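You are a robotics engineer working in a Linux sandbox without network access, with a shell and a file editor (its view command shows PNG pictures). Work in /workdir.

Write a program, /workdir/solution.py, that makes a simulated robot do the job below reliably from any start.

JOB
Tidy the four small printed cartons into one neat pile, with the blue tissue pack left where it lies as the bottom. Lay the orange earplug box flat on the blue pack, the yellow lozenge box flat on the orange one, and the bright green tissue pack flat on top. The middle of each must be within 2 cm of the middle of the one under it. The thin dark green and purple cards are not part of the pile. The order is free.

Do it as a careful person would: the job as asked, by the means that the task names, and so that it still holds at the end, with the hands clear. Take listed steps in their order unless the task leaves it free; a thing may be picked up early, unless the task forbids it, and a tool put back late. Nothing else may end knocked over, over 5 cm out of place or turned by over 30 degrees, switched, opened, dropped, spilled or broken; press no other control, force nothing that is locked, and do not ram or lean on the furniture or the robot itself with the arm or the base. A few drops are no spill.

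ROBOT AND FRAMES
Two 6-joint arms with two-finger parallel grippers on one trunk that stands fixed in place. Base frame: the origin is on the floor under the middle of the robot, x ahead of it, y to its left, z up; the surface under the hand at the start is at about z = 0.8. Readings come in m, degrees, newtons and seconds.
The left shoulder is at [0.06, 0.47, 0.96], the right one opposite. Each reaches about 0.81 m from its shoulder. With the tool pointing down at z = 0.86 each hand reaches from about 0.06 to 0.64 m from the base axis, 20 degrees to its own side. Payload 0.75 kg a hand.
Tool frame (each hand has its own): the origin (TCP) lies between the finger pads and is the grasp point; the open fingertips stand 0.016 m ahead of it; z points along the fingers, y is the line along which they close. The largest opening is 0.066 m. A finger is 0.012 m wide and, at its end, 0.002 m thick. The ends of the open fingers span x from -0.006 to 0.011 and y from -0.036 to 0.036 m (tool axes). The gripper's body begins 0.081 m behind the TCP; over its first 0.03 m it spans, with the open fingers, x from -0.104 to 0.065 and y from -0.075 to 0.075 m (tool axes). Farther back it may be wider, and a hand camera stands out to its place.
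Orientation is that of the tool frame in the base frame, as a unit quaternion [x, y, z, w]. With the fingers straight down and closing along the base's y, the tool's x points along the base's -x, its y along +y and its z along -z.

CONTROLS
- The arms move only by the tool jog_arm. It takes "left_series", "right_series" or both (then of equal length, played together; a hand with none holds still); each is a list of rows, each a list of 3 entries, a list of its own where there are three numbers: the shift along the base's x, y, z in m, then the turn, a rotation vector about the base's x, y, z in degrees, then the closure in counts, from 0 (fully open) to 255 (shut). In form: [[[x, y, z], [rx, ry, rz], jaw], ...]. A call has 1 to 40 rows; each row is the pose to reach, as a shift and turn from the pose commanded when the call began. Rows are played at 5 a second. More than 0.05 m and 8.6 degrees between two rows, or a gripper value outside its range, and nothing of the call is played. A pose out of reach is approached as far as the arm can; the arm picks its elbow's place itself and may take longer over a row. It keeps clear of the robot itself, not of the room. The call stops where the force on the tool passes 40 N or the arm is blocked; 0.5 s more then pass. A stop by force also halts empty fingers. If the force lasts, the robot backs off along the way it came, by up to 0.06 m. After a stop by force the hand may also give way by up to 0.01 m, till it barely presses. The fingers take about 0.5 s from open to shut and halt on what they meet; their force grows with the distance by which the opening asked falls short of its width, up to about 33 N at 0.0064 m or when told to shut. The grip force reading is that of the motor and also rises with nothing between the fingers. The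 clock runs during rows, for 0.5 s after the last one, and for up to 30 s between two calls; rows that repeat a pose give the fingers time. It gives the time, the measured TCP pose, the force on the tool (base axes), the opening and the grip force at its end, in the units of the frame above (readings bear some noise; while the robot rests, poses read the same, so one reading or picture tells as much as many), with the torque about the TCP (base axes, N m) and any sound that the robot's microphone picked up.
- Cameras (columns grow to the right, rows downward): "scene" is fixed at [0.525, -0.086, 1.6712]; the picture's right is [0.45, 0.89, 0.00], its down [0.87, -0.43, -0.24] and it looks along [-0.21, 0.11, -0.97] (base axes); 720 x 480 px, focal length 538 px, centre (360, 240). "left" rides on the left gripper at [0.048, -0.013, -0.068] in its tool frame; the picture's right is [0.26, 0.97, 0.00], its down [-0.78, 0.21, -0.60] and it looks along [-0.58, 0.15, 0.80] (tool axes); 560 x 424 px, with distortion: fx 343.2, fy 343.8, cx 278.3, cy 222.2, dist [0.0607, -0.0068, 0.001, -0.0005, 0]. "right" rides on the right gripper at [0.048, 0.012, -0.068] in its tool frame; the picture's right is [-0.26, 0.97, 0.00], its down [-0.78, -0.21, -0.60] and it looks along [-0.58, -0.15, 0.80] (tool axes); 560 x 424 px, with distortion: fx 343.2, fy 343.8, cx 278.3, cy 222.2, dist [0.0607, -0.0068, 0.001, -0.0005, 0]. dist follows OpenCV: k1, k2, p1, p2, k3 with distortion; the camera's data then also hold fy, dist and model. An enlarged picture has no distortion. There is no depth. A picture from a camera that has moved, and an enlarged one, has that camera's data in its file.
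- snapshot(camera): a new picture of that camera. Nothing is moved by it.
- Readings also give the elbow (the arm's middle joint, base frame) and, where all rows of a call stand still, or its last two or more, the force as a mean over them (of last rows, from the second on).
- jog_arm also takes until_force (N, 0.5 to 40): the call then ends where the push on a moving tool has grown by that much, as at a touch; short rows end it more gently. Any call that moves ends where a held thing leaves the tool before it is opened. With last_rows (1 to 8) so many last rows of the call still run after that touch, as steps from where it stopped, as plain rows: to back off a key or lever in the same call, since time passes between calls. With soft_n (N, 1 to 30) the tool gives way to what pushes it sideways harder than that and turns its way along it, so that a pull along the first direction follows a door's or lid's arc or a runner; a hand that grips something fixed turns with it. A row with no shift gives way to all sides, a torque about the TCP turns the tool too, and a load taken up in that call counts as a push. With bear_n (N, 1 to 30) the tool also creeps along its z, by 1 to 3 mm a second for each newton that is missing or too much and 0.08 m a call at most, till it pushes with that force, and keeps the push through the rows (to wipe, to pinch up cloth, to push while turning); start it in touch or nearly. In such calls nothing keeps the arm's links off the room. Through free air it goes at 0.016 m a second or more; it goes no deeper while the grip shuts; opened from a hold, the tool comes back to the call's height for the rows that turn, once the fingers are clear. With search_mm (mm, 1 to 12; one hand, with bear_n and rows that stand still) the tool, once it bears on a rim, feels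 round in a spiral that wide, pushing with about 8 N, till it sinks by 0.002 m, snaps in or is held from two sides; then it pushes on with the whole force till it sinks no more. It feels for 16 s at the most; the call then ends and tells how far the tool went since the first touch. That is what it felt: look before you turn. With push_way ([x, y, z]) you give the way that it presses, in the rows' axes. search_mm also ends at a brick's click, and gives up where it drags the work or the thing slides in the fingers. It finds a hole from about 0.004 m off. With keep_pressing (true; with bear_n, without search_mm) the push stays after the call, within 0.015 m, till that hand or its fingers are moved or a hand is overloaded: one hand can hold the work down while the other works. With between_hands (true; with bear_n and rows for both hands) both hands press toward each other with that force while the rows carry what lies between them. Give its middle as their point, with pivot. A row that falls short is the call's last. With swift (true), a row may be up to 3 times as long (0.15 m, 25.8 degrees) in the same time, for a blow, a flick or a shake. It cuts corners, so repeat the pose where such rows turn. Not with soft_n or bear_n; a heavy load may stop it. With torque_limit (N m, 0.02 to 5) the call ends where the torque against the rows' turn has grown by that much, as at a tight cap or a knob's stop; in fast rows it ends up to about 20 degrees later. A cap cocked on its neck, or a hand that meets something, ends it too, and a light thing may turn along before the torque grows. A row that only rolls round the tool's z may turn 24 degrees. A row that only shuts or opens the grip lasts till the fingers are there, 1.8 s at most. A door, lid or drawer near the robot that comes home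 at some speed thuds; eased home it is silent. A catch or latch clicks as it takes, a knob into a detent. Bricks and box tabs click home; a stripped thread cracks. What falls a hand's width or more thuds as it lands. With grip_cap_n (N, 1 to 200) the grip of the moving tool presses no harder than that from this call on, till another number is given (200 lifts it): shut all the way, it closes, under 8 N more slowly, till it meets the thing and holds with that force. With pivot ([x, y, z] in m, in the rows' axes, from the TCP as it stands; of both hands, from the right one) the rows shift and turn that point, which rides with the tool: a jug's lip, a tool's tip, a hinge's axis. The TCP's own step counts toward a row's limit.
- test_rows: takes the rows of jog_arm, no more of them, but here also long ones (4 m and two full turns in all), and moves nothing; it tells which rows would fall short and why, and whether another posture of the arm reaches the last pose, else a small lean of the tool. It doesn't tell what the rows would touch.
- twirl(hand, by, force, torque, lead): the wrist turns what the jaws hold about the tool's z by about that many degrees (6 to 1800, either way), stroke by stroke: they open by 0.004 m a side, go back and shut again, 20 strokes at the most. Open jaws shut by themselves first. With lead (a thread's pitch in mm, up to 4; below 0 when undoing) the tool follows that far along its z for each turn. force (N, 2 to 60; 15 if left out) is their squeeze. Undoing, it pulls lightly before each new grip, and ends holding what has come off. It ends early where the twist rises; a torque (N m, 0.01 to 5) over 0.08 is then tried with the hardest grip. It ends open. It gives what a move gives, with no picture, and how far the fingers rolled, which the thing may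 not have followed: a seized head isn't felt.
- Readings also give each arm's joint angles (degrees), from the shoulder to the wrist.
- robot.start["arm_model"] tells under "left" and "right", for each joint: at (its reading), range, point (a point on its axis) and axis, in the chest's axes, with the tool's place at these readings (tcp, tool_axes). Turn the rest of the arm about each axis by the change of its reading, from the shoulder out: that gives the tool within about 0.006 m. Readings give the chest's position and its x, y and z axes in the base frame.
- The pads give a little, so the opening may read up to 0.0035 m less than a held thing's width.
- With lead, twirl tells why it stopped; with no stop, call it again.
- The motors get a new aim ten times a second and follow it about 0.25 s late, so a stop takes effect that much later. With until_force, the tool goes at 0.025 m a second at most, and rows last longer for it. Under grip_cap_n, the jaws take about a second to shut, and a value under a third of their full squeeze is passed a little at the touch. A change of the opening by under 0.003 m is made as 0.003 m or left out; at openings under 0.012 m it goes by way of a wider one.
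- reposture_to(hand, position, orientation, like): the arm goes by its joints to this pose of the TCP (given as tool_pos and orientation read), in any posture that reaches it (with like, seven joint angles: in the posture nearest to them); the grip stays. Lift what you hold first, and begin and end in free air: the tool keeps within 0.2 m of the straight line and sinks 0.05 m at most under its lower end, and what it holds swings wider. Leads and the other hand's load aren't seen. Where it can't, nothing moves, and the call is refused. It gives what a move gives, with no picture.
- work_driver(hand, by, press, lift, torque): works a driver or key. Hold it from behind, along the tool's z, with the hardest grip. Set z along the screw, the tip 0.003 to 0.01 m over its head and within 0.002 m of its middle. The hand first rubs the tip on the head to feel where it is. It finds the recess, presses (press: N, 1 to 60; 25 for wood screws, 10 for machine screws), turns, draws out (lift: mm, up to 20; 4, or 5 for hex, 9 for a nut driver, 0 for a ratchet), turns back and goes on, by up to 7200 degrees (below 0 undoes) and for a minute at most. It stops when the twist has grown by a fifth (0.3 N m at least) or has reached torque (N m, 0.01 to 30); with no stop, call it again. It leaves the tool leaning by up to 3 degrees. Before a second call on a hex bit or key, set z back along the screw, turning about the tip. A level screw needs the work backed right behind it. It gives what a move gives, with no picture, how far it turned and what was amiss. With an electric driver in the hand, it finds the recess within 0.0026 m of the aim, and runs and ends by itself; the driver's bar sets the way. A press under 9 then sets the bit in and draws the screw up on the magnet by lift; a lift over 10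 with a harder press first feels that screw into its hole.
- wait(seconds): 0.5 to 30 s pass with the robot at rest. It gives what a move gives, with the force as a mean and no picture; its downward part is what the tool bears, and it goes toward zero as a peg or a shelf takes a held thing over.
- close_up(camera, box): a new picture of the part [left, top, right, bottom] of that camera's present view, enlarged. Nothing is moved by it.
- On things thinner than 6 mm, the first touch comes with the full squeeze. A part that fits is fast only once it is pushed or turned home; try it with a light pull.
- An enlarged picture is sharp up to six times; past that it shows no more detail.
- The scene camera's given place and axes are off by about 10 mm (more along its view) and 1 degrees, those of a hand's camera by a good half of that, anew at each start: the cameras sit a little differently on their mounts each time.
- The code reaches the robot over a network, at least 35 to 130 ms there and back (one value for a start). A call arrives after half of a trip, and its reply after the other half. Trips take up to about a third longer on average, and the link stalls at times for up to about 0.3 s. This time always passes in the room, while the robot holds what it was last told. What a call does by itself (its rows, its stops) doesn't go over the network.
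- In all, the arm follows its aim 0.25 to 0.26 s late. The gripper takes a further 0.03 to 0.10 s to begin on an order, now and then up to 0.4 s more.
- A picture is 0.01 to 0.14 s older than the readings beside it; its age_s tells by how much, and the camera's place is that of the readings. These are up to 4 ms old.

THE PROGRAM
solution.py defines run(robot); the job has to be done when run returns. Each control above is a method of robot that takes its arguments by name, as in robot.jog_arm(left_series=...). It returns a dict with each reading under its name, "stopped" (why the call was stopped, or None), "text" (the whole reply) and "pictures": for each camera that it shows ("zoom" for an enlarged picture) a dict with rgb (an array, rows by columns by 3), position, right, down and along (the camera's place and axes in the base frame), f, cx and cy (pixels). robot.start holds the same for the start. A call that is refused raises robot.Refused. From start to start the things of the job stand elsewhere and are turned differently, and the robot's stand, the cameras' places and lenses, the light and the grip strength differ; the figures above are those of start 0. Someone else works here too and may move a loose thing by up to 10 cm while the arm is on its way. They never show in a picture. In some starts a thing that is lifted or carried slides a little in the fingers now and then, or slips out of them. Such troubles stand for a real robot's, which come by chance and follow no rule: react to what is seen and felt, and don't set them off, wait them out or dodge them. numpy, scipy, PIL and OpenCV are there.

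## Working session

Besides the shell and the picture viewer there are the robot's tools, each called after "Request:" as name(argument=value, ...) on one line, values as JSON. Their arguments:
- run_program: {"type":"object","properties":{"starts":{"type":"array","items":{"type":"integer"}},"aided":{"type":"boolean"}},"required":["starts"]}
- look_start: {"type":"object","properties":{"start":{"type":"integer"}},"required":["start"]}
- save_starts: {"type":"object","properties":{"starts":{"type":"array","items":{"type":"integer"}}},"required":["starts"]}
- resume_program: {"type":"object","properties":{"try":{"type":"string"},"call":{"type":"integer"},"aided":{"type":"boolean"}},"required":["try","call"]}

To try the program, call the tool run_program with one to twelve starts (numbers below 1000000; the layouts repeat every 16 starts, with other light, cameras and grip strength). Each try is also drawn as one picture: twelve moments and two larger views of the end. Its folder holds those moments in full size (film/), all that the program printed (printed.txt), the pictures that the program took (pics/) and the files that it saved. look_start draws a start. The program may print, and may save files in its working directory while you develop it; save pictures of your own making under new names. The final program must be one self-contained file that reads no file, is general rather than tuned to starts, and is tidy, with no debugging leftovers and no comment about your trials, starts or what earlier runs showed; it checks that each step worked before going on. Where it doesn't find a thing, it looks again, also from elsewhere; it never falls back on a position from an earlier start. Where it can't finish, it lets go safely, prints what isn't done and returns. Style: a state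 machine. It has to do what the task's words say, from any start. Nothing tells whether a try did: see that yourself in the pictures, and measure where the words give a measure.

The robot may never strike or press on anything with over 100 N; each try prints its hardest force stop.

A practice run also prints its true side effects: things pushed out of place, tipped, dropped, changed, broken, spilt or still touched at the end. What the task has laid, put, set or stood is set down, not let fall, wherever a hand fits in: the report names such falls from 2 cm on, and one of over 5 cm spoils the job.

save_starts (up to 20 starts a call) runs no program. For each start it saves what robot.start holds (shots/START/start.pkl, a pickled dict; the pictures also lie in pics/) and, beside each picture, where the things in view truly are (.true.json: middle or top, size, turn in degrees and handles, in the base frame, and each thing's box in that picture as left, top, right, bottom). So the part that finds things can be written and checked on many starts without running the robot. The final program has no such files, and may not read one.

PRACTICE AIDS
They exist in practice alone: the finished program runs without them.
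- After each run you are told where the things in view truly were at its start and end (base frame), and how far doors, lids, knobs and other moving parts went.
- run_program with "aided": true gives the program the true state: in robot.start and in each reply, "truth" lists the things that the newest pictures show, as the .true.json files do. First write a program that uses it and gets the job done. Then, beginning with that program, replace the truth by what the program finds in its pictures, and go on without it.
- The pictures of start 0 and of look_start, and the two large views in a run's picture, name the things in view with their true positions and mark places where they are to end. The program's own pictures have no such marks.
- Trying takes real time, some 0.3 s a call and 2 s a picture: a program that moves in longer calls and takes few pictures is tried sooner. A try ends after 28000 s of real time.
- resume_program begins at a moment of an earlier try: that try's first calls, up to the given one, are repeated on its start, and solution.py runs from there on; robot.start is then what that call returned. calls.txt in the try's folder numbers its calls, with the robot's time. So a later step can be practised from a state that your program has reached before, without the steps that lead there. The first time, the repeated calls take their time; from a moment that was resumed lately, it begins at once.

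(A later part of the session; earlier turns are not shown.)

```bash
cd /workdir; cat > my/kin.py <<'EOF'
import numpy as np
from scipy.spatial.transform import Rotation as Rot
def fk(model, q, chest=np.array([0,0,0.96])):
    R=np.eye(3); t=np.zeros(3); pts=[]
    for at,p,a,qi in zip(model['at'],model['point'],model['axis'],q):
        p=np.array(p);a=np.array(a)
        pts.append(R@p+t+chest)
        if not a.any(): continue
        Rj=Rot.from_rotvec(a/np.linalg.norm(a)*np.radians(qi-at)).as_matrix()
        t=t+R@(p-Rj@p); R=R@Rj
    return R@np.array(model['tcp'])+t+chest, R@np.array(model['tool_axes']).T, np.array(pts)
EOF
python3 -c "
import sys; sys.path.insert(0,'my')
from kin import *
import pickle
np.set_printoptions(precision=4,suppress=True)
s=pickle.load(open('shots/0/start.pkl','rb'))
for h in ('left','right'):
    m=s['arm_model'][h]
    p,R,pts=fk(m,[0,0,0,0,0,0,0]); print(h,p,'\n',R,'\n',pts)
    p,R,pts=fk(m,[0,0,0,90,0,0,0]); print(h,p,'\n',pts)
for i in range(16):
    s=pickle.load(open(f'shots/{i}/start.pkl','rb'))
    print(i,s['left_orientation'],s['right_orientation'],s['left_grip_width'], s['pictures']['left']['dist'], s['pictures']['left']['cx'], 'dist' in s['pictures']['scene'])
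"

```

```text
left [0.1194 0.4701 1.7598] 
 [[ 1.      0.0009 -0.0007]
 [-0.0009  1.      0.0001]
 [ 0.0008 -0.0001  1.    ]] 
 [[0.06   0.47   0.912 ]
 [0.06   0.47   0.96  ]
 [0.06   0.47   0.96  ]
 [0.1196 0.47   1.2601]
 [0.1196 0.47   1.46  ]
 [0.1196 0.47   1.56  ]
 [0.1195 0.47   1.6648]]
left [0.6193 0.4701 1.2602] 
 [[0.06   0.47   0.912 ]
 [0.06   0.47   0.96  ]
 [0.06   0.47   0.96  ]
 [0.1196 0.47   1.2601]
 [0.3195 0.47   1.26  ]
 [0.4195 0.47   1.26  ]
 [0.5243 0.47   1.2601]]
right [ 0.1195 -0.47    1.7597] 
 [[ 1.     -0.001  -0.0007]
 [ 0.001   1.      0.    ]
 [ 0.0008 -0.0001  1.    ]] 
 [[ 0.06   -0.47    0.9119]
 [ 0.06   -0.47    0.96  ]
 [ 0.06   -0.47    0.96  ]
 [ 0.1196 -0.47    1.26  ]
 [ 0.1196 -0.47    1.46  ]
 [ 0.1196 -0.47    1.56  ]
 [ 0.1196 -0.47    1.6647]]
right [ 0.6192 -0.47    1.2601] 
 [[ 0.06   -0.47    0.9119]
 [ 0.06   -0.47    0.96  ]
 [ 0.06   -0.47    0.96  ]
 [ 0.1196 -0.47    1.26  ]
 [ 0.3196 -0.47    1.26  ]
 [ 0.4195 -0.47    1.26  ]
 [ 0.5242 -0.47    1.26  ]]
0 [0.0, 1.0, 0.005, -0.005] [0.003, 1.0, -0.004, -0.005] 0.0659 [ 0.0607 -0.0068  0.001  -0.0005  0.    ] 278.3 False
1 [0.0, 1.0, 0.005, -0.004] [-0.001, 1.0, -0.005, -0.004] 0.066 [ 0.0607 -0.0068  0.001  -0.0005  0.    ] 278.3 False
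2 [0.0, 1.0, 0.005, -0.003] [-0.001, 1.0, -0.003, -0.006] 0.066 [ 0.0607 -0.0068  0.001  -0.0005  0.    ] 278.3 False
3 [0.0, 1.0, 0.004, -0.003] [-0.002, 1.0, -0.003, -0.004] 0.066 [ 0.0607 -0.0068  0.001  -0.0005  0.    ] 278.3 False
4 [0.001, 1.0, 0.003, -0.005] [-0.001, 1.0, -0.004, -0.004] 0.066 [ 0.0607 -0.0068  0.001  -0.0005  0.    ] 278.3 False
5 [0.0, 1.0, 0.005, -0.005] [-0.001, 1.0, -0.004, -0.003] 0.0659 [ 0.0607 -0.0068  0.001  -0.0005  0.    ] 278.3 False
6 [0.0, 1.0, 0.005, -0.005] [-0.001, 1.0, -0.003, -0.004] 0.066 [ 0.0607 -0.0068  0.001  -0.0005  0.    ] 278.3 False
7 [0.001, 1.0, 0.004, -0.004] [0.002, 1.0, -0.006, -0.007] 0.0659 [ 0.0607 -0.0068  0.001  -0.0005  0.    ] 278.3 False
8 [0.001, 1.0, 0.006, -0.004] [-0.001, 1.0, -0.002, -0.005] 0.0661 [ 0.0607 -0.0068  0.001  -0.0005  0.    ] 278.3 False
9 [0.0, 1.0, 0.004, -0.005] [0.0, 1.0, -0.004, -0.003] 0.0659 [ 0.0607 -0.0068  0.001  -0.0005  0.    ] 278.3 False
10 [0.0, 1.0, 0.005, -0.003] [-0.003, 1.0, -0.003, -0.003] 0.066 [ 0.0607 -0.0068  0.001  -0.0005  0.    ] 278.3 False
11 [0.001, 1.0, 0.003, -0.004] [0.0, 1.0, -0.006, -0.005] 0.066 [ 0.0607 -0.0068  0.001  -0.0005  0.    ] 278.3 False
12 [0.0, 1.0, 0.004, -0.004] [-0.001, 1.0, -0.006, -0.006] 0.066 [ 0.0607 -0.0068  0.001  -0.0005  0.    ] 278.3 False
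13 [0.0, 1.0, 0.005, -0.003] [-0.001, 1.0, -0.003, -0.005] 0.066 [ 0.0607 -0.0068  0.001  -0.0005  0.    ] 278.3 False
14 [0.0, 1.0, 0.004, -0.004] [-0.001, 1.0, -0.005, -0.004] 0.066 [ 0.0607 -0.0068  0.001  -0.0005  0.    ] 278.3 False
15 [0.0, 1.0, 0.006, -0.004] [-0.005, 0.99, 0.081, 0.114] 0.066 [ 0.0607 -0.0068  0.001  -0.0005  0.    ] 278.3 False
```

```bash
cd /workdir; cat > solution.py <<'EOF'
import pickle
import numpy as np
from scipy.spatial.transform import Rotation as Rot
LOG=[]
def pose(r,h): return np.array(r[h+'_tool_pos']), Rot.from_quat(r[h+'_orientation'])
def tool(yaw,pitch,flip=False):
    R=Rot.from_euler('z',yaw,degrees=True)*Rot.from_euler('y',-pitch,degrees=True)*Rot.from_quat([0,1,0,0])
    return R*Rot.from_euler('z',180,degrees=True) if flip else R
def run(robot):
    st={'r':robot.start}
    cmd={h:pose(robot.start,h) for h in('left','right')}
    def go(h,p,R,jaw=0,tag=''):
        p0,R0=cmd[h]; d=np.array(p)-p0; w=(R*R0.inv()).as_rotvec(degrees=True)
        n=int(max(1,np.ceil(np.linalg.norm(d)/0.03),np.ceil(np.linalg.norm(w)/7)))
        rows=[[list(d*k/n),list(w*k/n),jaw] for k in range(1,n+1)]
        r=robot.jog_arm(**{h+'_series':rows}); cmd[h]=(np.array(p),R); st['r']=r
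        pm,Rm=pose(r,h)
        print(tag,h,'t',r['t'],'err',np.round((pm-p)*1000,1),np.round((Rm*R.inv()).as_rotvec(degrees=True),1),'F',r[h+'_wrist_force'],r['stopped'],list(r.get('pictures',{})))
        LOG.append((tag,h,p,R.as_quat(),r)); return r
    def snap(c,tag=''):
        r=robot.snapshot(camera=c); LOG.append((tag,c,None,None,r)); return r
    r=go('left',[0.20,0.25,1.05],tool(0,0),tag='parkL'); print(r['text']); print([k for k in r])
    go('right',[0.18,-0.25,1.05],tool(0,0),tag='parkR')
    r=snap('scene','clear'); print(r['text']); print([k for k in r])
    r=robot.close_up(camera='scene',box=[300,200,540,440]); LOG.append(('zoom','zoom',None,None,r)); print(r['text'], {k:(v if k!='rgb' else v.shape) for k,v in r['pictures']['zoom'].items()})
    go('right',[0.25,-0.15,1.0],tool(0,35),tag='fw'); snap('right','fw')
    go('right',[0.30,-0.12,1.0],tool(-45,35),tag='arc'); snap('right','arc')
    go('right',[0.18,-0.25,1.05],tool(0,0),tag='parkR')
    go('left',[0.36,0.10,0.95],tool(-75,40),tag='arcL'); snap('left','arcL')
    go('left',[0.36,0.12,1.0],tool(-100,50),tag='seeR'); 
    go('right',[0.30,-0.16,1.0],tool(0,0),tag='show'); snap('left','seeR'); snap('scene','seeR')
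    go('right',[0.30,-0.16,1.0],tool(90,0),tag='show90'); snap('left','seeR90'); snap('scene','seeR90')
    pickle.dump(LOG,open('log.pkl','wb'))
EOF
```

```text
(no output)
```

Request:
run_program(starts=[0], aided=true)

```text
start 0: the program ran to its end; ended at 20 s after 18 calls; force stops 0; side effects: none; picture: runs/002_start0/film.png
truly, at the start (base frame, m): earplug box middle [0.58, -0.063, 0.812], turned 90.0 degrees; tissue pack middle [0.47, 0.032, 0.812], turned -69.0 degrees; lozenge box middle [0.423, 0.115, 0.812], turned 90.0 degrees; tissue pack middle [0.393, -0.072, 0.812], turned 90.0 degrees; arcade game left button middle [0.385, -0.37, 0.882], slid to -0.0 (shut 0.0, open 0.003); arcade game right button middle [0.385, -0.415, 0.882], slid to -0.0 (shut 0.0, open 0.003); calculator plus key middle [0.341, 0.279, 0.824], slid to -0.0 (shut 0.0, open 0.002); calculator minus key middle [0.373, 0.279, 0.824], slid to -0.0 (shut 0.0, open 0.002); calculator times key middle [0.405, 0.279, 0.824], slid to -0.0 (shut 0.0, open 0.002); calculator divide key middle [0.437, 0.279, 0.824], slid to -0.0 (shut 0.0, open 0.002); calculator equals key middle [0.341, 0.313, 0.824], slid to -0.0 (shut 0.0, open 0.002); calculator three key middle [0.373, 0.313, 0.824], slid to -0.0 (shut 0.0, open 0.002); calculator six key middle [0.405, 0.313, 0.824], slid to -0.0 (shut 0.0, open 0.002); calculator nine key middle [0.437, 0.313, 0.824], slid to -0.0 (shut 0.0, open 0.002); calculator zero key middle [0.341, 0.347, 0.824], slid to -0.0 (shut 0.0, open 0.002); calculator two key middle [0.373, 0.347, 0.824], slid to -0.0 (shut 0.0, open 0.002)
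truly, at the end (base frame, m): earplug box middle [0.58, -0.063, 0.812], turned 90.0 degrees; tissue pack middle [0.47, 0.032, 0.812], turned -69.0 degrees; lozenge box middle [0.423, 0.115, 0.812], turned 90.0 degrees; tissue pack middle [0.393, -0.072, 0.812], turned 90.0 degrees; calculator minus key middle [0.373, 0.279, 0.824], slid to -0.0 (shut 0.0, open 0.002); calculator plus key middle [0.341, 0.279, 0.824], slid to -0.0 (shut 0.0, open 0.002); calculator times key middle [0.405, 0.279, 0.824], slid to -0.0 (shut 0.0, open 0.002); calculator divide key middle [0.437, 0.279, 0.824], slid to -0.0 (shut 0.0, open 0.002); arcade game left button middle [0.385, -0.37, 0.882], slid to -0.0 (shut 0.0, open 0.003); calculator three key middle [0.373, 0.313, 0.824], slid to -0.0 (shut 0.0, open 0.002); calculator equals key middle [0.341, 0.313, 0.824], slid to -0.0 (shut 0.0, open 0.002); calculator six key middle [0.405, 0.313, 0.824], slid to -0.0 (shut 0.0, open 0.002); calculator nine key middle [0.437, 0.313, 0.824], slid to -0.0 (shut 0.0, open 0.002); calculator middle [0.42, 0.33, 0.811], turned -90.0 degrees; calculator two key middle [0.373, 0.347, 0.824], slid to -0.0 (shut 0.0, open 0.002); calculator zero key middle [0.341, 0.347, 0.824], slid to -0.0 (shut 0.0, open 0.002)
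truly, parts that move: arcade game left button slides from 0 (shut) to 3 (open) mm: -0 at the start, -0 to -0 on the way, -0 at the end; arcade game right button slides from 0 (shut) to 3 (open) mm: -0 at the start, -0 to -0 on the way, -0 at the end; calculator plus key slides from 0 (shut) to 2 (open) mm: -0 at the start, -0 to -0 on the way, -0 at the end; calculator minus key slides from 0 (shut) to 2 (open) mm: -0 at the start, -0 to -0 on the way, -0 at the end; calculator times key slides from 0 (shut) to 2 (open) mm: -0 at the start, -0 to -0 on the way, -0 at the end; calculator divide key slides from 0 (shut) to 2 (open) mm: -0 at the start, -0 to -0 on the way, -0 at the end; calculator equals key slides from 0 (shut) to 2 (open) mm: -0 at the start, -0 to -0 on the way, -0 at the end; calculator three key slides from 0 (shut) to 2 (open) mm: -0 at the start, -0 to -0 on the way, -0 at the end
parkL left t 2.0 err [ 4.3 -3.1  3.3] [-0.1 -0.1  0.2] F [7.1, -8.9, 3.4] None []
t: 2.0
left_tool_pos: [0.2043, 0.2469, 1.0533]
left_orientation: [-0.002, 1.0, -0.001, 0.001]
left_wrist_force: [7.1, -8.9, 3.4]
left_wrist_torque: [-0.38, -0.13, -0.03]
left_grip_width: 0.0659
left_grip_force: 0.1
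left_joint angles: [57.1, -17.7, 0.0, 109.8, 0.1, 87.9, 57.3]
left_elbow: [0.0409, 0.499, 1.2639]
right_tool_pos: [0.4027, -0.1868, 0.9756]
right_orientation: [0.003, 1.0, -0.004, -0.005]
right_wrist_force: [-2.8, -2.2, -1.9]
right_wrist_torque: [0.19, -0.23, 0.01]
right_grip_width: 0.0659
right_grip_force: 0.1
right_joint angles: [39.5, 18.4, 0.0, 81.3, 0.1, 81.0, 39.8]
right_elbow: [0.177, -0.3739, 1.2259]
left joints allow a turn about the tool's z of: [230.0, -110.0]
chest position: [-0.0, 0.0001, 0.9601]
chest axes: [[1.0, 0.0, 0.0], [0.0, 1.0, 0.0], [0.0, 0.0, 1.0]]
['stopped', 'text', 't', 'left_tool_pos', 'left_orientation', 'left_wrist_force', 'left_wrist_torque', 'left_grip_width', 'left_grip_force', 'left_joint angles', 'left_elbow', 'right_tool_pos', 'right_orientation', 'right_wrist_force', 'right_wrist_torque', 'right_grip_width', 'right_grip_force', 'right_joint angles', 'right_elbow', "left joints allow a turn about the tool's z of", 'chest position', 'chest axes', 'truth', 'pictures']
parkR right t 4.3 err [3.6 4.8 3.6] [ 0.  -0.3  0. ] F [6.9, 11.2, 4.1] None []
taken
['stopped', 'text', 'taken', 'truth', 'pictures']
2.00 times; it has an f, cx and cy of its own {'position': array([ 0.525 , -0.086 ,  1.6712]), 'right': array([0.4467, 0.8947, 0.    ]), 'down': array([ 0.8685, -0.4336, -0.2403]), 'along': array([-0.215 ,  0.1073, -0.9707]), 'f': 1076.4, 'cx': 240.0, 'cy': 80.0, 'age_s': 0.096, 'rgb': (480, 720, 3)}
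fw right t 6.0 err [-1.2 -1.4  6.7] [ 0.5 -0.3  0.3] F [-0.3, -2.5, 4.4] None []
arc right t 8.2 err [-0.9 -0.9  3.3] [-1.1 -0.6  1. ] F [-6.8, -19.0, -5.3] None []
parkR right t 10.7 err [2.1 4.4 3.4] [ 0.  -0.8  0. ] F [4.4, 11.9, 4.7] None []
arcL left t 13.6 err [-3.2  2.5  1.4] [-0.1  1.1 -0.9] F [-9.8, 8.1, 0.6] None []
seeR left t 15.1 err [-2.9  1.9  1.7] [ 0.2  1.2 -0.3] F [-13.2, 5.4, -1.2] None []
show right t 16.8 err [-3.6 -2.   3.8] [ 0.  -0.2  0.1] F [-9.5, -11.2, -4.1] None []
show90 right t 20.1 err [-1.5 -1.3  3.5] [ 0.2  1.3 -0.2] F [-10.7, -11.9, -7.2] None []
```

```bash
cd /workdir; ls runs/002_start0 runs/002_start0/pics runs/002_start0/film; python3 -c "
import pickle, numpy as np
from PIL import Image
L=pickle.load(open('runs/002_start0/log.pkl','rb'))
ims=[]
for tag,c,p,R,r in L:
    for k,v in r['pictures'].items():
        im=np.zeros((480,720,3),np.uint8); a=v['rgb']; im[:a.shape[0],:a.shape[1]]=a; ims.append(im); print(tag,k)
Image.fromarray(np.vstack([np.hstack([ims[0],ims[1]]),np.hstack([ims[6],ims[8]])])).save('my/a.png')
h=[ims[i][:424,:560] for i in (2,3,4,5,7)]+[np.zeros((424,560,3),np.uint8)]
Image.fromarray(np.vstack([np.hstack(h[:3]),np.hstack(h[3:])])).save('my/b.png')
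"
```

```text
runs/002_start0:
calls.txt
film
film.png
log.pkl
pics
printed.txt
solution.py

runs/002_start0/film:
00_0s.png
01_4s.png
02_4s.png
03_11s.png
04_11s.png
05_17s.png
06_17s.png
07_17s.png
08_17s.png
09_20s.png
10_20s.png
11_20s.png

runs/002_start0/pics:
000_left.json
000_left.png
000_right.json
000_right.png
000_scene.json
000_scene.png
003_scene.json
003_scene.png
004_zoom.json
004_zoom.png
006_right.json
006_right.png
008_right.json
008_right.png
012_left.json
012_left.png
016_left.json
016_left.png
017_scene.json
017_scene.png
019_left.json
019_left.png
020_scene.json
020_scene.png
clear scene
zoom zoom
fw right
arc right
arcL left
seeR left
seeR scene
seeR90 left
seeR90 scene
```

View /workdir/my/a.png

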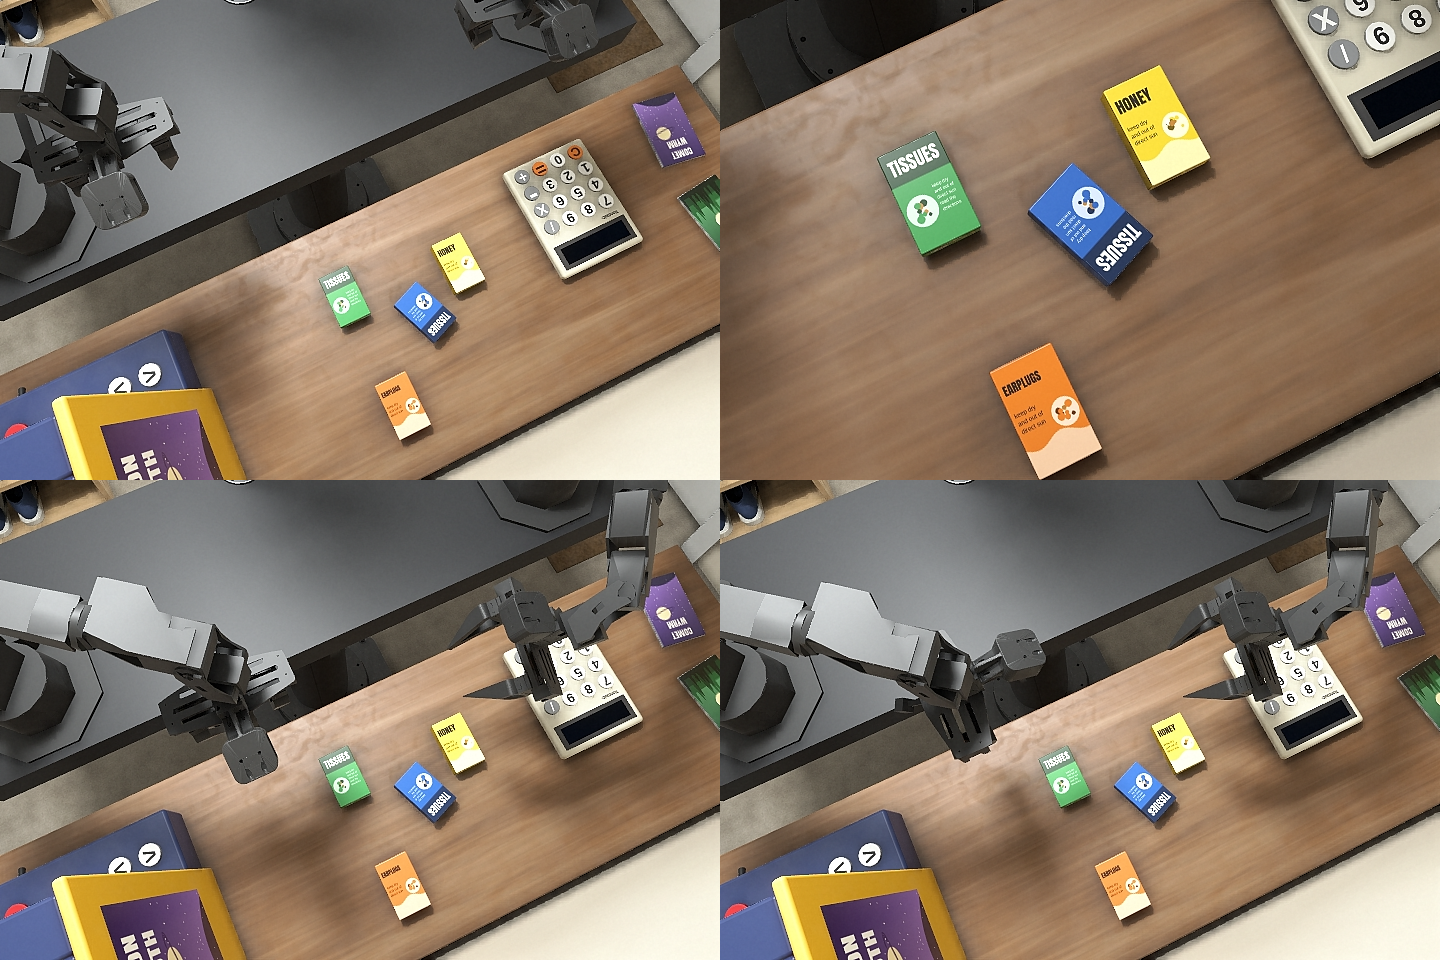

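View /workdir/my/b.png

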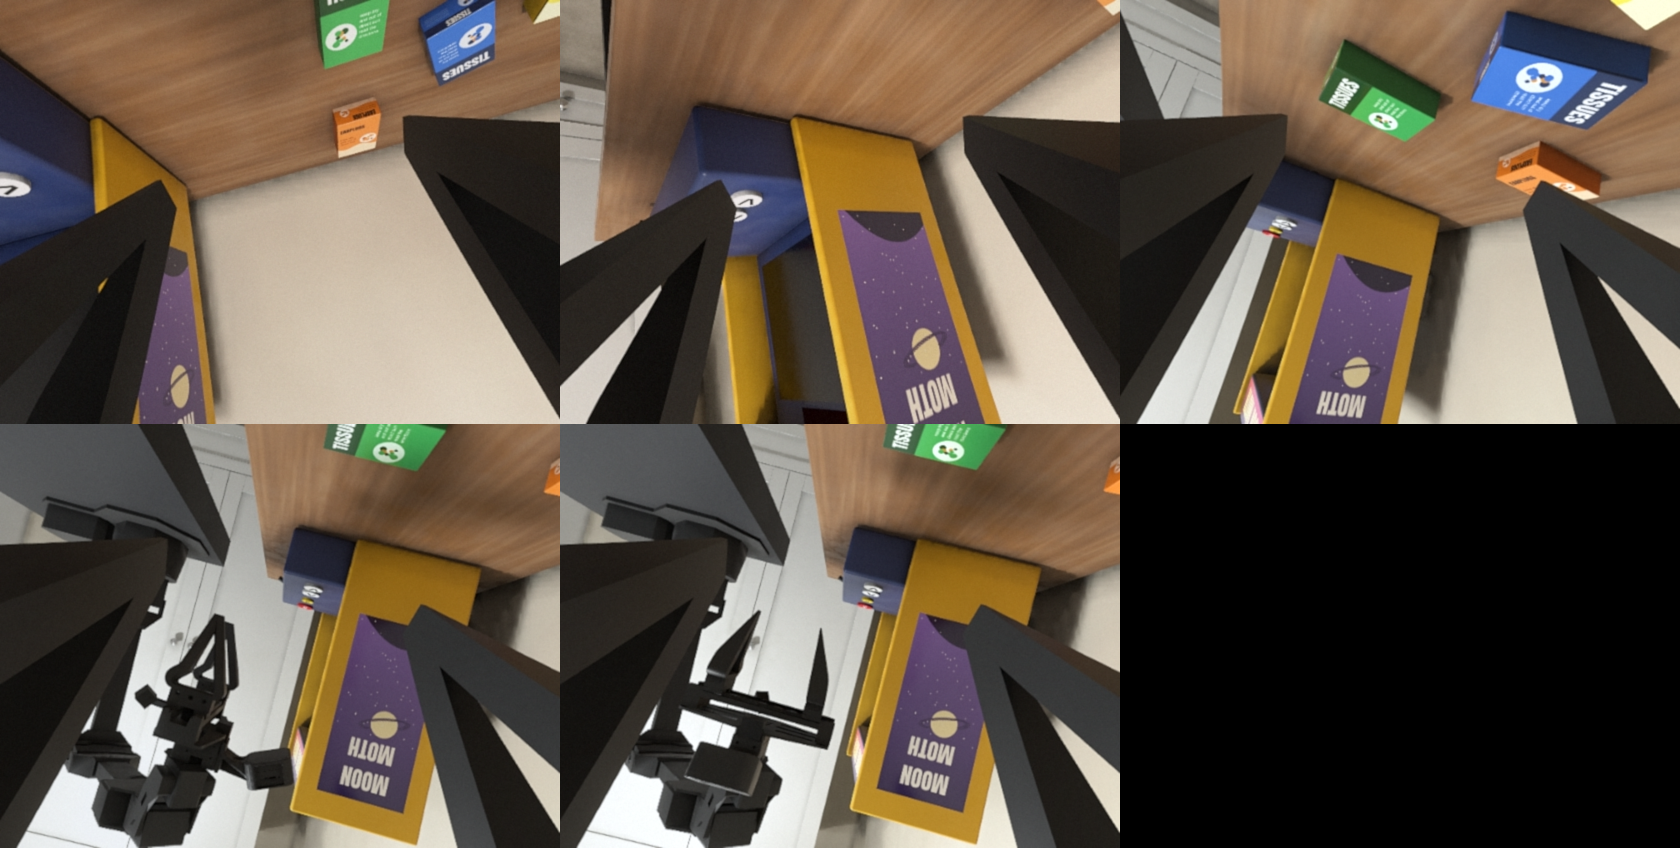

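Request:
save_starts(starts=[16,17,18,19,20,21,22,23,24,25,26,27,28,29,30,31,32,33,34,35])

```text
shots/16: start.pkl, pics/000_scene.true.json, pics/000_right.true.json, pics/000_left.true.json
shots/17: start.pkl, pics/000_scene.true.json, pics/000_right.true.json, pics/000_left.true.json
shots/18: start.pkl, pics/000_scene.true.json, pics/000_right.true.json, pics/000_left.true.json
shots/19: start.pkl, pics/000_scene.true.json, pics/000_right.true.json, pics/000_left.true.json
shots/20: start.pkl, pics/000_scene.true.json, pics/000_right.true.json, pics/000_left.true.json
shots/21: start.pkl, pics/000_scene.true.json, pics/000_right.true.json, pics/000_left.true.json
shots/22: start.pkl, pics/000_scene.true.json, pics/000_right.true.json, pics/000_left.true.json
shots/23: start.pkl, pics/000_scene.true.json, pics/000_right.true.json, pics/000_left.true.json
shots/24: start.pkl, pics/000_scene.true.json, pics/000_right.true.json, pics/000_left.true.json
shots/25: start.pkl, pics/000_scene.true.json, pics/000_right.true.json, pics/000_left.true.json
shots/26: start.pkl, pics/000_scene.true.json, pics/000_right.true.json, pics/000_left.true.json
shots/27: start.pkl, pics/000_scene.true.json, pics/000_right.true.json, pics/000_left.true.json
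shots/28: start.pkl, pics/000_scene.true.json, pics/000_right.true.json, pics/000_left.true.json
shots/29: start.pkl, pics/000_scene.true.json, pics/000_right.true.json, pics/000_left.true.json
shots/30: start.pkl, pics/000_scene.true.json, pics/000_right.true.json, pics/000_left.true.json
shots/31: start.pkl, pics/000_scene.true.json, pics/000_right.true.json, pics/000_left.true.json
shots/32: start.pkl, pics/000_scene.true.json, pics/000_right.true.json, pics/000_left.true.json
shots/33: start.pkl, pics/000_scene.true.json, pics/000_right.true.json, pics/000_left.true.json
shots/34: start.pkl, pics/000_scene.true.json, pics/000_right.true.json, pics/000_left.true.json
shots/35: start.pkl, pics/000_scene.true.json, pics/000_right.true.json, pics/000_left.true.json
```

Request:
save_starts(starts=[36,37,38,39,40,41,42,43,44,45,46,47,48,49,50,51,52,53,54,55])

```text
shots/36: start.pkl, pics/000_scene.true.json, pics/000_right.true.json, pics/000_left.true.json
shots/37: start.pkl, pics/000_scene.true.json, pics/000_right.true.json, pics/000_left.true.json
shots/38: start.pkl, pics/000_scene.true.json, pics/000_right.true.json, pics/000_left.true.json
shots/39: start.pkl, pics/000_scene.true.json, pics/000_right.true.json, pics/000_left.true.json
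shots/40: start.pkl, pics/000_scene.true.json, pics/000_right.true.json, pics/000_left.true.json
shots/41: start.pkl, pics/000_scene.true.json, pics/000_right.true.json, pics/000_left.true.json
shots/42: start.pkl, pics/000_scene.true.json, pics/000_right.true.json, pics/000_left.true.json
shots/43: start.pkl, pics/000_scene.true.json, pics/000_right.true.json, pics/000_left.true.json
shots/44: start.pkl, pics/000_scene.true.json, pics/000_right.true.json, pics/000_left.true.json
shots/45: start.pkl, pics/000_scene.true.json, pics/000_right.true.json, pics/000_left.true.json
shots/46: start.pkl, pics/000_scene.true.json, pics/000_right.true.json, pics/000_left.true.json
shots/47: start.pkl, pics/000_scene.true.json, pics/000_right.true.json, pics/000_left.true.json
shots/48: start.pkl, pics/000_scene.true.json, pics/000_right.true.json, pics/000_left.true.json
shots/49: start.pkl, pics/000_scene.true.json, pics/000_right.true.json, pics/000_left.true.json
shots/50: start.pkl, pics/000_scene.true.json, pics/000_right.true.json, pics/000_left.true.json
shots/51: start.pkl, pics/000_scene.true.json, pics/000_right.true.json, pics/000_left.true.json
shots/52: start.pkl, pics/000_scene.true.json, pics/000_right.true.json, pics/000_left.true.json
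shots/53: start.pkl, pics/000_scene.true.json, pics/000_right.true.json, pics/000_left.true.json
shots/54: start.pkl, pics/000_scene.true.json, pics/000_right.true.json, pics/000_left.true.json
shots/55: start.pkl, pics/000_scene.true.json, pics/000_right.true.json, pics/000_left.true.json
```

```bash
cd /workdir; python3 -c "
import pickle, json, numpy as np, cv2
from PIL import Image
ims=[cv2.resize(pickle.load(open(f'shots/{i}/start.pkl','rb'))['pictures']['left' if i%2 else 'right']['rgb'],(373,283),interpolation=cv2.INTER_AREA) for i in range(16,32)]
Image.fromarray(np.vstack([np.hstack(ims[k*4:k*4+4]) for k in range(4)])).save('my/a.png')
ims=[cv2.resize(pickle.load(open(f'shots/{i}/start.pkl','rb'))['pictures']['scene']['rgb'],(300,200),interpolation=cv2.INTER_AREA) for i in range(16,46)]
Image.fromarray(np.vstack([np.hstack(ims[k*5:k*5+5]) for k in range(6)])).save('my/b.png')
for i in (16,17,18,32,33):
    s=pickle.load(open(f'shots/{i}/start.pkl','rb')); print(i,s['left_tool_pos'],s['right_tool_pos'],[(t['name'][:4],t['centre'][:2],t['yaw']) for t in json.load(open(f'shots/{i}/pics/000_scene.true.json'))['things'] if 'size' in t])
C=np.array([list(pickle.load(open(f'shots/{i}/start.pkl','rb'))['pictures']['scene']['position']) for i in range(56)]); print(C.min(0),C.max(0))
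"
```

```text
16 [0.3855, 0.1607, 0.975] [0.328, -0.1326, 1.026] [('earp', [0.58, -0.063], 90.0), ('tiss', [0.47, 0.032], -69.0), ('loze', [0.423, 0.115], 90.0), ('tiss', [0.393, -0.072], 90.0), ('calc', [0.42, 0.33], -90.0)]
17 [0.3687, 0.1975, 1.0417] [0.3693, -0.195, 1.0326] [('earp', [0.406, -0.158], 90.0), ('tiss', [0.57, 0.061], -58.0), ('loze', [0.436, 0.087], 90.0), ('tiss', [0.319, -0.005], 90.0)]
18 [0.2726, 0.0994, 1.0605] [0.3516, -0.2254, 1.0821] [('earp', [0.346, -0.192], 90.0), ('tiss', [0.48, -0.014], -1.0), ('loze', [0.34, 0.169], 90.0), ('tiss', [0.371, -0.109], 90.0), ('arca', [0.425, -0.47], -90.0)]
32 [0.3315, 0.1248, 1.0445] [0.3269, -0.1353, 1.0043] [('earp', [0.58, -0.063], 90.0), ('tiss', [0.47, 0.032], -69.0), ('loze', [0.423, 0.115], 90.0), ('tiss', [0.393, -0.072], 90.0)]
33 [0.3385, 0.1051, 1.0314] [0.3225, -0.1453, 1.0421] [('earp', [0.406, -0.158], 90.0), ('tiss', [0.57, 0.061], -58.0), ('loze', [0.436, 0.087], 90.0), ('tiss', [0.319, -0.005], 90.0)]
[-0.029  -0.3658  1.6409] [0.5448 0.2803 2.0683]
```

View /workdir/my/a.png

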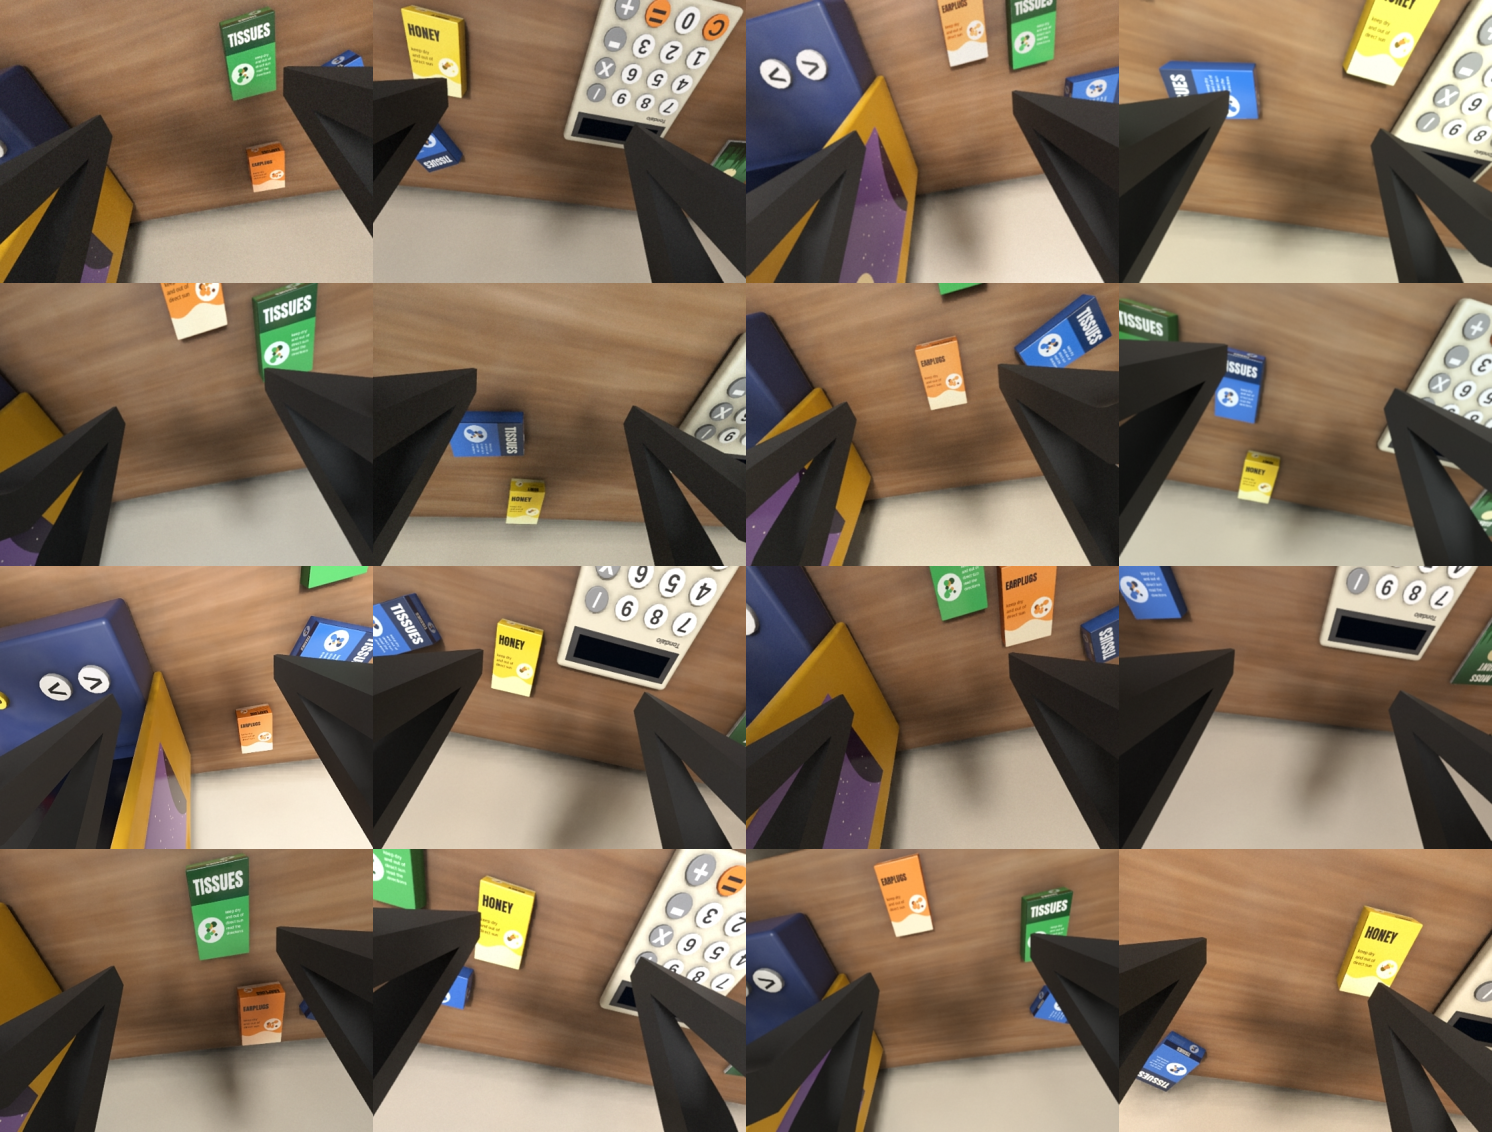

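View /workdir/my/b.png

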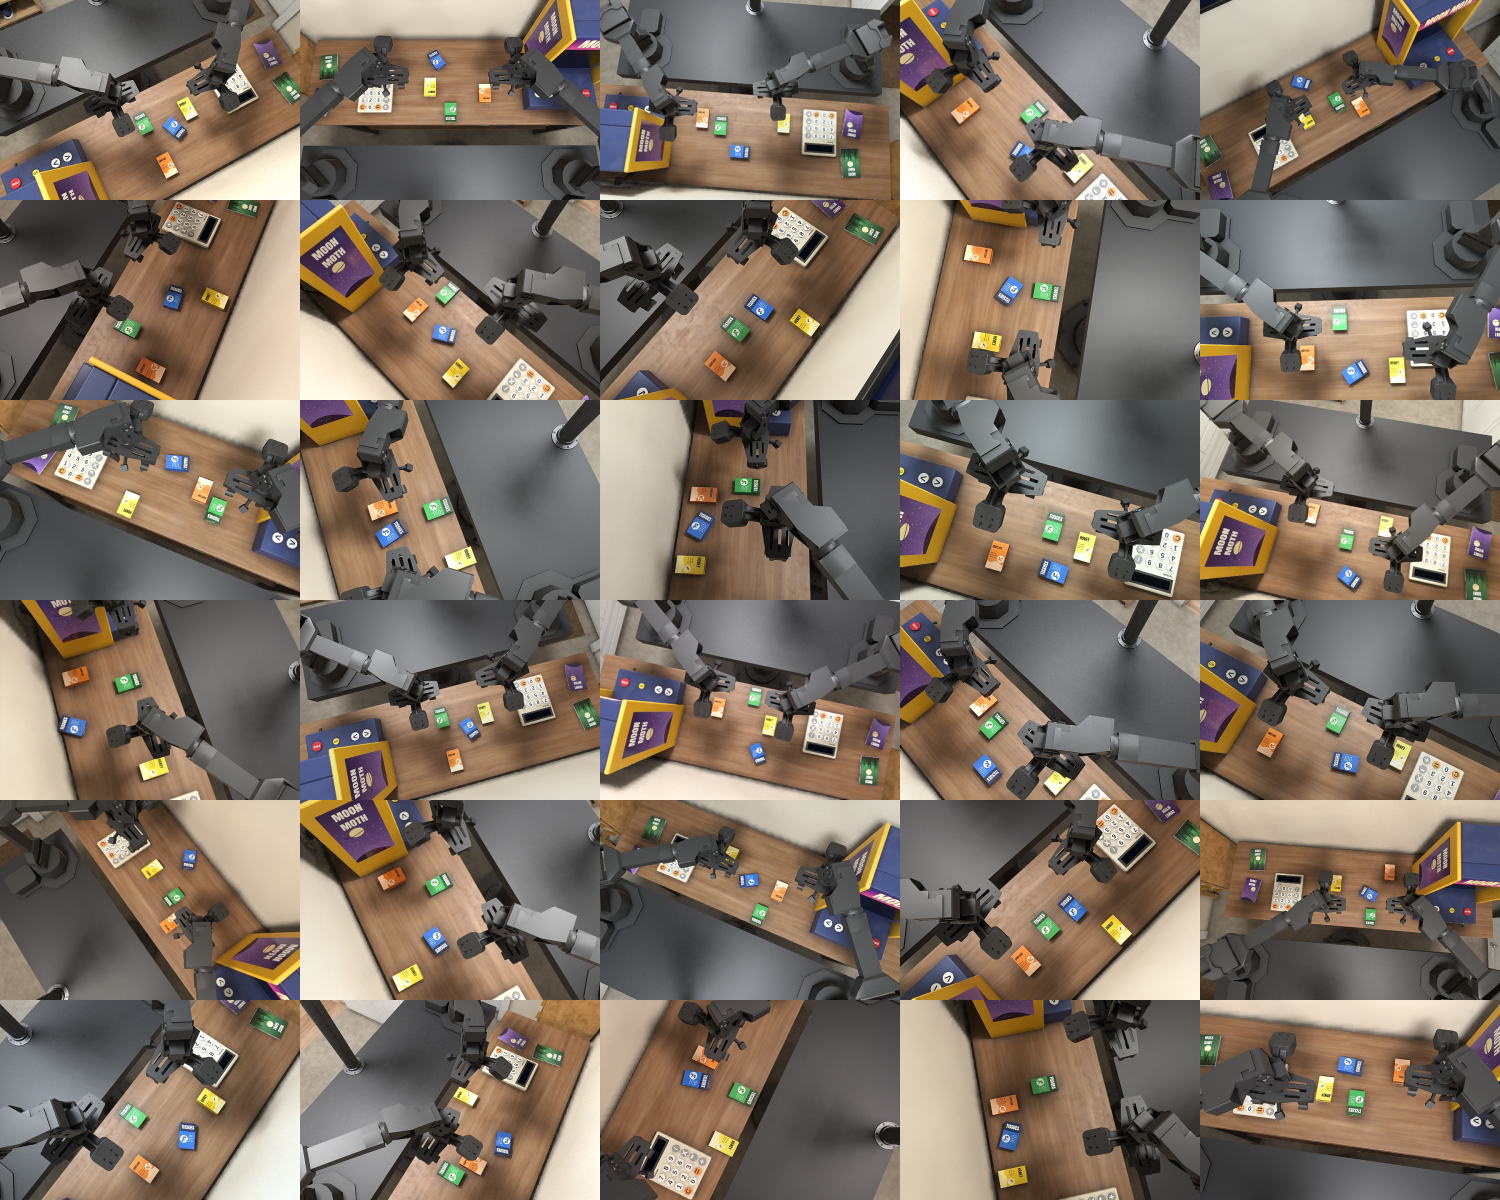

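```bash
cd /workdir; python3 - <<'EOF'
s=open('solution.py').read()
i=s.index("    r=go('left',[0.20")
s=s[:i]+'''    go('left',[0.20,0.25,1.05],tool(0,0),tag='parkL')
    go('right',[0.25,-0.15,1.05],tool(0,0),tag='parkR')
    go('left',[0.30,0.10,1.09],tool(-100,50),tag='seeR')
    def zoom(c,box,tag):
        r=robot.close_up(camera=c,box=box); LOG.append((tag,'zoom',None,None,r))
    for yaw in (0,90,45,-45):
        go('right',[0.27,-0.17,1.0],tool(yaw,0),tag='show'); snap('left','g%d'%yaw); zoom('left',[140,0,420,212],'z%d'%yaw)
    go('right',[0.30,-0.17,1.0],tool(0,0),tag='show')
    go('left',[0.30,0.15,1.0],tool(0,0),tag='parkL')
    for jaw in (0,54,128,200,255):
        for h in ('left','right'):
            go(h,*cmd[h],jaw=jaw,tag='jaw%d'%jaw); snap(h,'jaw%d'%jaw)
    pickle.dump(LOG,open('log.pkl','wb'))
'''
s=s.replace("        print(tag,h,'t'","        if 0: print(tag,h,'t'")
open('solution.py','w').write(s)
EOF
```

```text
(no output)
```

Request:
run_program(starts=[6], aided=true)

```text
start 6: the program ran to its end; ended at 35 s after 37 calls; force stops 0; side effects: none; picture: runs/005_start6/film.png
truly, at the start (base frame, m): earplug box middle [0.398, -0.145, 0.812], turned 90.0 degrees; tissue pack middle [0.39, 0.0, 0.812], turned 29.0 degrees; lozenge box middle [0.464, 0.121, 0.812], turned 90.0 degrees; tissue pack middle [0.265, -0.103, 0.812], turned 90.0 degrees; calculator minus key middle [0.323, 0.279, 0.824], slid to -0.0 (shut 0.0, open 0.002); calculator times key middle [0.355, 0.279, 0.824], slid to -0.0 (shut 0.0, open 0.002); calculator plus key middle [0.291, 0.279, 0.824], slid to -0.0 (shut 0.0, open 0.002); calculator divide key middle [0.387, 0.279, 0.824], slid to -0.0 (shut 0.0, open 0.002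); calculator three key middle [0.323, 0.313, 0.824], slid to -0.0 (shut 0.0, open 0.002); calculator six key middle [0.355, 0.313, 0.824], slid to -0.0 (shut 0.0, open 0.002); calculator equals key middle [0.291, 0.313, 0.824], slid to -0.0 (shut 0.0, open 0.002); calculator nine key middle [0.387, 0.313, 0.824], slid to -0.0 (shut 0.0, open 0.002); calculator middle [0.37, 0.33, 0.811], turned -90.0 degrees; calculator two key middle [0.323, 0.347, 0.824], slid to -0.0 (shut 0.0, open 0.002); calculator five key middle [0.355, 0.347, 0.824], slid to -0.0 (shut 0.0, open 0.002); calculator zero key middle [0.291, 0.347, 0.824], slid to -0.0 (shut 0.0, open 0.002)
truly, at the end (base frame, m): earplug box middle [0.398, -0.145, 0.812], turned 90.0 degrees; tissue pack middle [0.39, 0.0, 0.812], turned 29.0 degrees; lozenge box middle [0.464, 0.121, 0.812], turned 90.0 degrees; tissue pack middle [0.265, -0.103, 0.812], turned 90.0 degrees; calculator plus key middle [0.291, 0.279, 0.824], slid to -0.0 (shut 0.0, open 0.002); calculator minus key middle [0.323, 0.279, 0.824], slid to -0.0 (shut 0.0, open 0.002); calculator times key middle [0.355, 0.279, 0.824], slid to -0.0 (shut 0.0, open 0.002); arcade game left button middle [0.335, -0.37, 0.882], slid to -0.0 (shut 0.0, open 0.003); calculator divide key middle [0.387, 0.279, 0.824], slid to -0.0 (shut 0.0, open 0.002); calculator equals key middle [0.291, 0.313, 0.824], slid to -0.0 (shut 0.0, open 0.002); calculator three key middle [0.323, 0.313, 0.824], slid to -0.0 (shut 0.0, open 0.002); calculator six key middle [0.355, 0.313, 0.824], slid to -0.0 (shut 0.0, open 0.002); calculator nine key middle [0.387, 0.313, 0.824], slid to -0.0 (shut 0.0, open 0.002); calculator zero key middle [0.291, 0.347, 0.824],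 slid to -0.0 (shut 0.0, open 0.002); calculator two key middle [0.323, 0.347, 0.824], slid to -0.0 (shut 0.0, open 0.002); calculator middle [0.37, 0.33, 0.811], turned -90.0 degrees
truly, parts that move: calculator minus key slides from 0 (shut) to 2 (open) mm: -0 at the start, -0 to -0 on the way, -0 at the end; calculator times key slides from 0 (shut) to 2 (open) mm: -0 at the start, -0 to -0 on the way, -0 at the end; calculator plus key slides from 0 (shut) to 2 (open) mm: -0 at the start, -0 to -0 on the way, -0 at the end; calculator divide key slides from 0 (shut) to 2 (open) mm: -0 at the start, -0 to -0 on the way, -0 at the end; calculator three key slides from 0 (shut) to 2 (open) mm: -0 at the start, -0 to -0 on the way, -0 at the end; calculator six key slides from 0 (shut) to 2 (open) mm: -0 at the start, -0 to -0 on the way, -0 at the end; calculator equals key slides from 0 (shut) to 2 (open) mm: -0 at the start, -0 to -0 on the way, -0 at the end; calculator nine key slides from 0 (shut) to 2 (open) mm: -0 at the start, -0 to -0 on the way, -0 at the end
```

```bash
cd /workdir; cat > my/tools.py <<'EOF'
import pickle, numpy as np, cv2, glob, json
from PIL import Image
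from scipy.spatial.transform import Rotation as Rot
np.set_printoptions(precision=4,suppress=True,linewidth=160)
def grid(ims,cols,path,scale=1.0):
    ims=[cv2.resize(i,None,fx=scale,fy=scale,interpolation=cv2.INTER_AREA) if scale!=1 else i for i in ims]
    h=max(i.shape[0] for i in ims); w=max(i.shape[1] for i in ims)
    rows=-(-len(ims)//cols); out=np.zeros((rows*h,cols*w,3),np.uint8)
    for k,i in enumerate(ims): out[k//cols*h:k//cols*h+i.shape[0],k%cols*w:k%cols*w+i.shape[1]]=i
    Image.fromarray(out).save(path)
def gam(a,g=0.5): return (255*(a/255.)**g).astype(np.uint8)
def proj(p,X):
    X=np.atleast_2d(X)-p['position']; z=X@p['along']; x=X@p['right']/z; y=X@p['down']/z
    if 'dist' in p:
        k1,k2,p1,p2,k3=p['dist']; r=x*x+y*y; g=1+k1*r+k2*r*r
        x,y=x*g+2*p1*x*y+p2*(r+2*x*x), y*g+p1*(r+2*y*y)+2*p2*x*y
    return np.c_[p['f']*x+p['cx'],p.get('fy',p['f'])*y+p['cy']]
def ray(p,uv):
    K=np.array([[p['f'],0,p['cx']],[0,p.get('fy',p['f']),p['cy']],[0,0,1.]])
    xy=cv2.undistortPoints(np.array(uv,float).reshape(-1,1,2),K,np.array(p.get('dist',np.zeros(5)),float)).reshape(-1,2)
    return xy[:,:1]*p['right']+xy[:,1:]*p['down']+p['along']
def onplane(p,uv,ax,v):
    d=ray(p,uv); return p['position']+d*((v-p['position'][ax])/d[:,ax])[:,None]
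def start(i): return pickle.load(open(f'/workdir/shots/{i}/start.pkl','rb'))
def truth(i,c='scene'): return json.load(open(f'/workdir/shots/{i}/pics/000_{c}.true.json'))['things']
EOF
python3 -c "
import sys; sys.path.insert(0,'my')
from tools import *
L=pickle.load(open('runs/005_start6/log.pkl','rb'))
ims=[];own=[]
for tag,c,p,R,r in L:
    if tag.startswith('jaw') and p is not None: print(tag,c,r[c+'_grip_width'],r[c+'_grip_force'])
    for k,v in r['pictures'].items():
        if tag[0]=='z': ims.append(gam(v['rgb'][::-1,::-1],.6))
        if tag[0]=='j' and tag!='jaw200': own.append(gam(v['rgb'],.6))
grid(ims,2,'my/a.png'); grid(own[0::2]+own[1::2],4,'my/b.png',0.7)
"
```

```text
jaw0 left 0.066 0.0
jaw0 right 0.066 0.0
jaw54 left 0.052 0.0
jaw54 right 0.052 0.1
jaw128 left 0.033 0.1
jaw128 right 0.033 0.1
jaw200 left 0.014 0.0
jaw200 right 0.014 0.1
jaw255 left 0.0 25.6
jaw255 right 0.0 26.3
```

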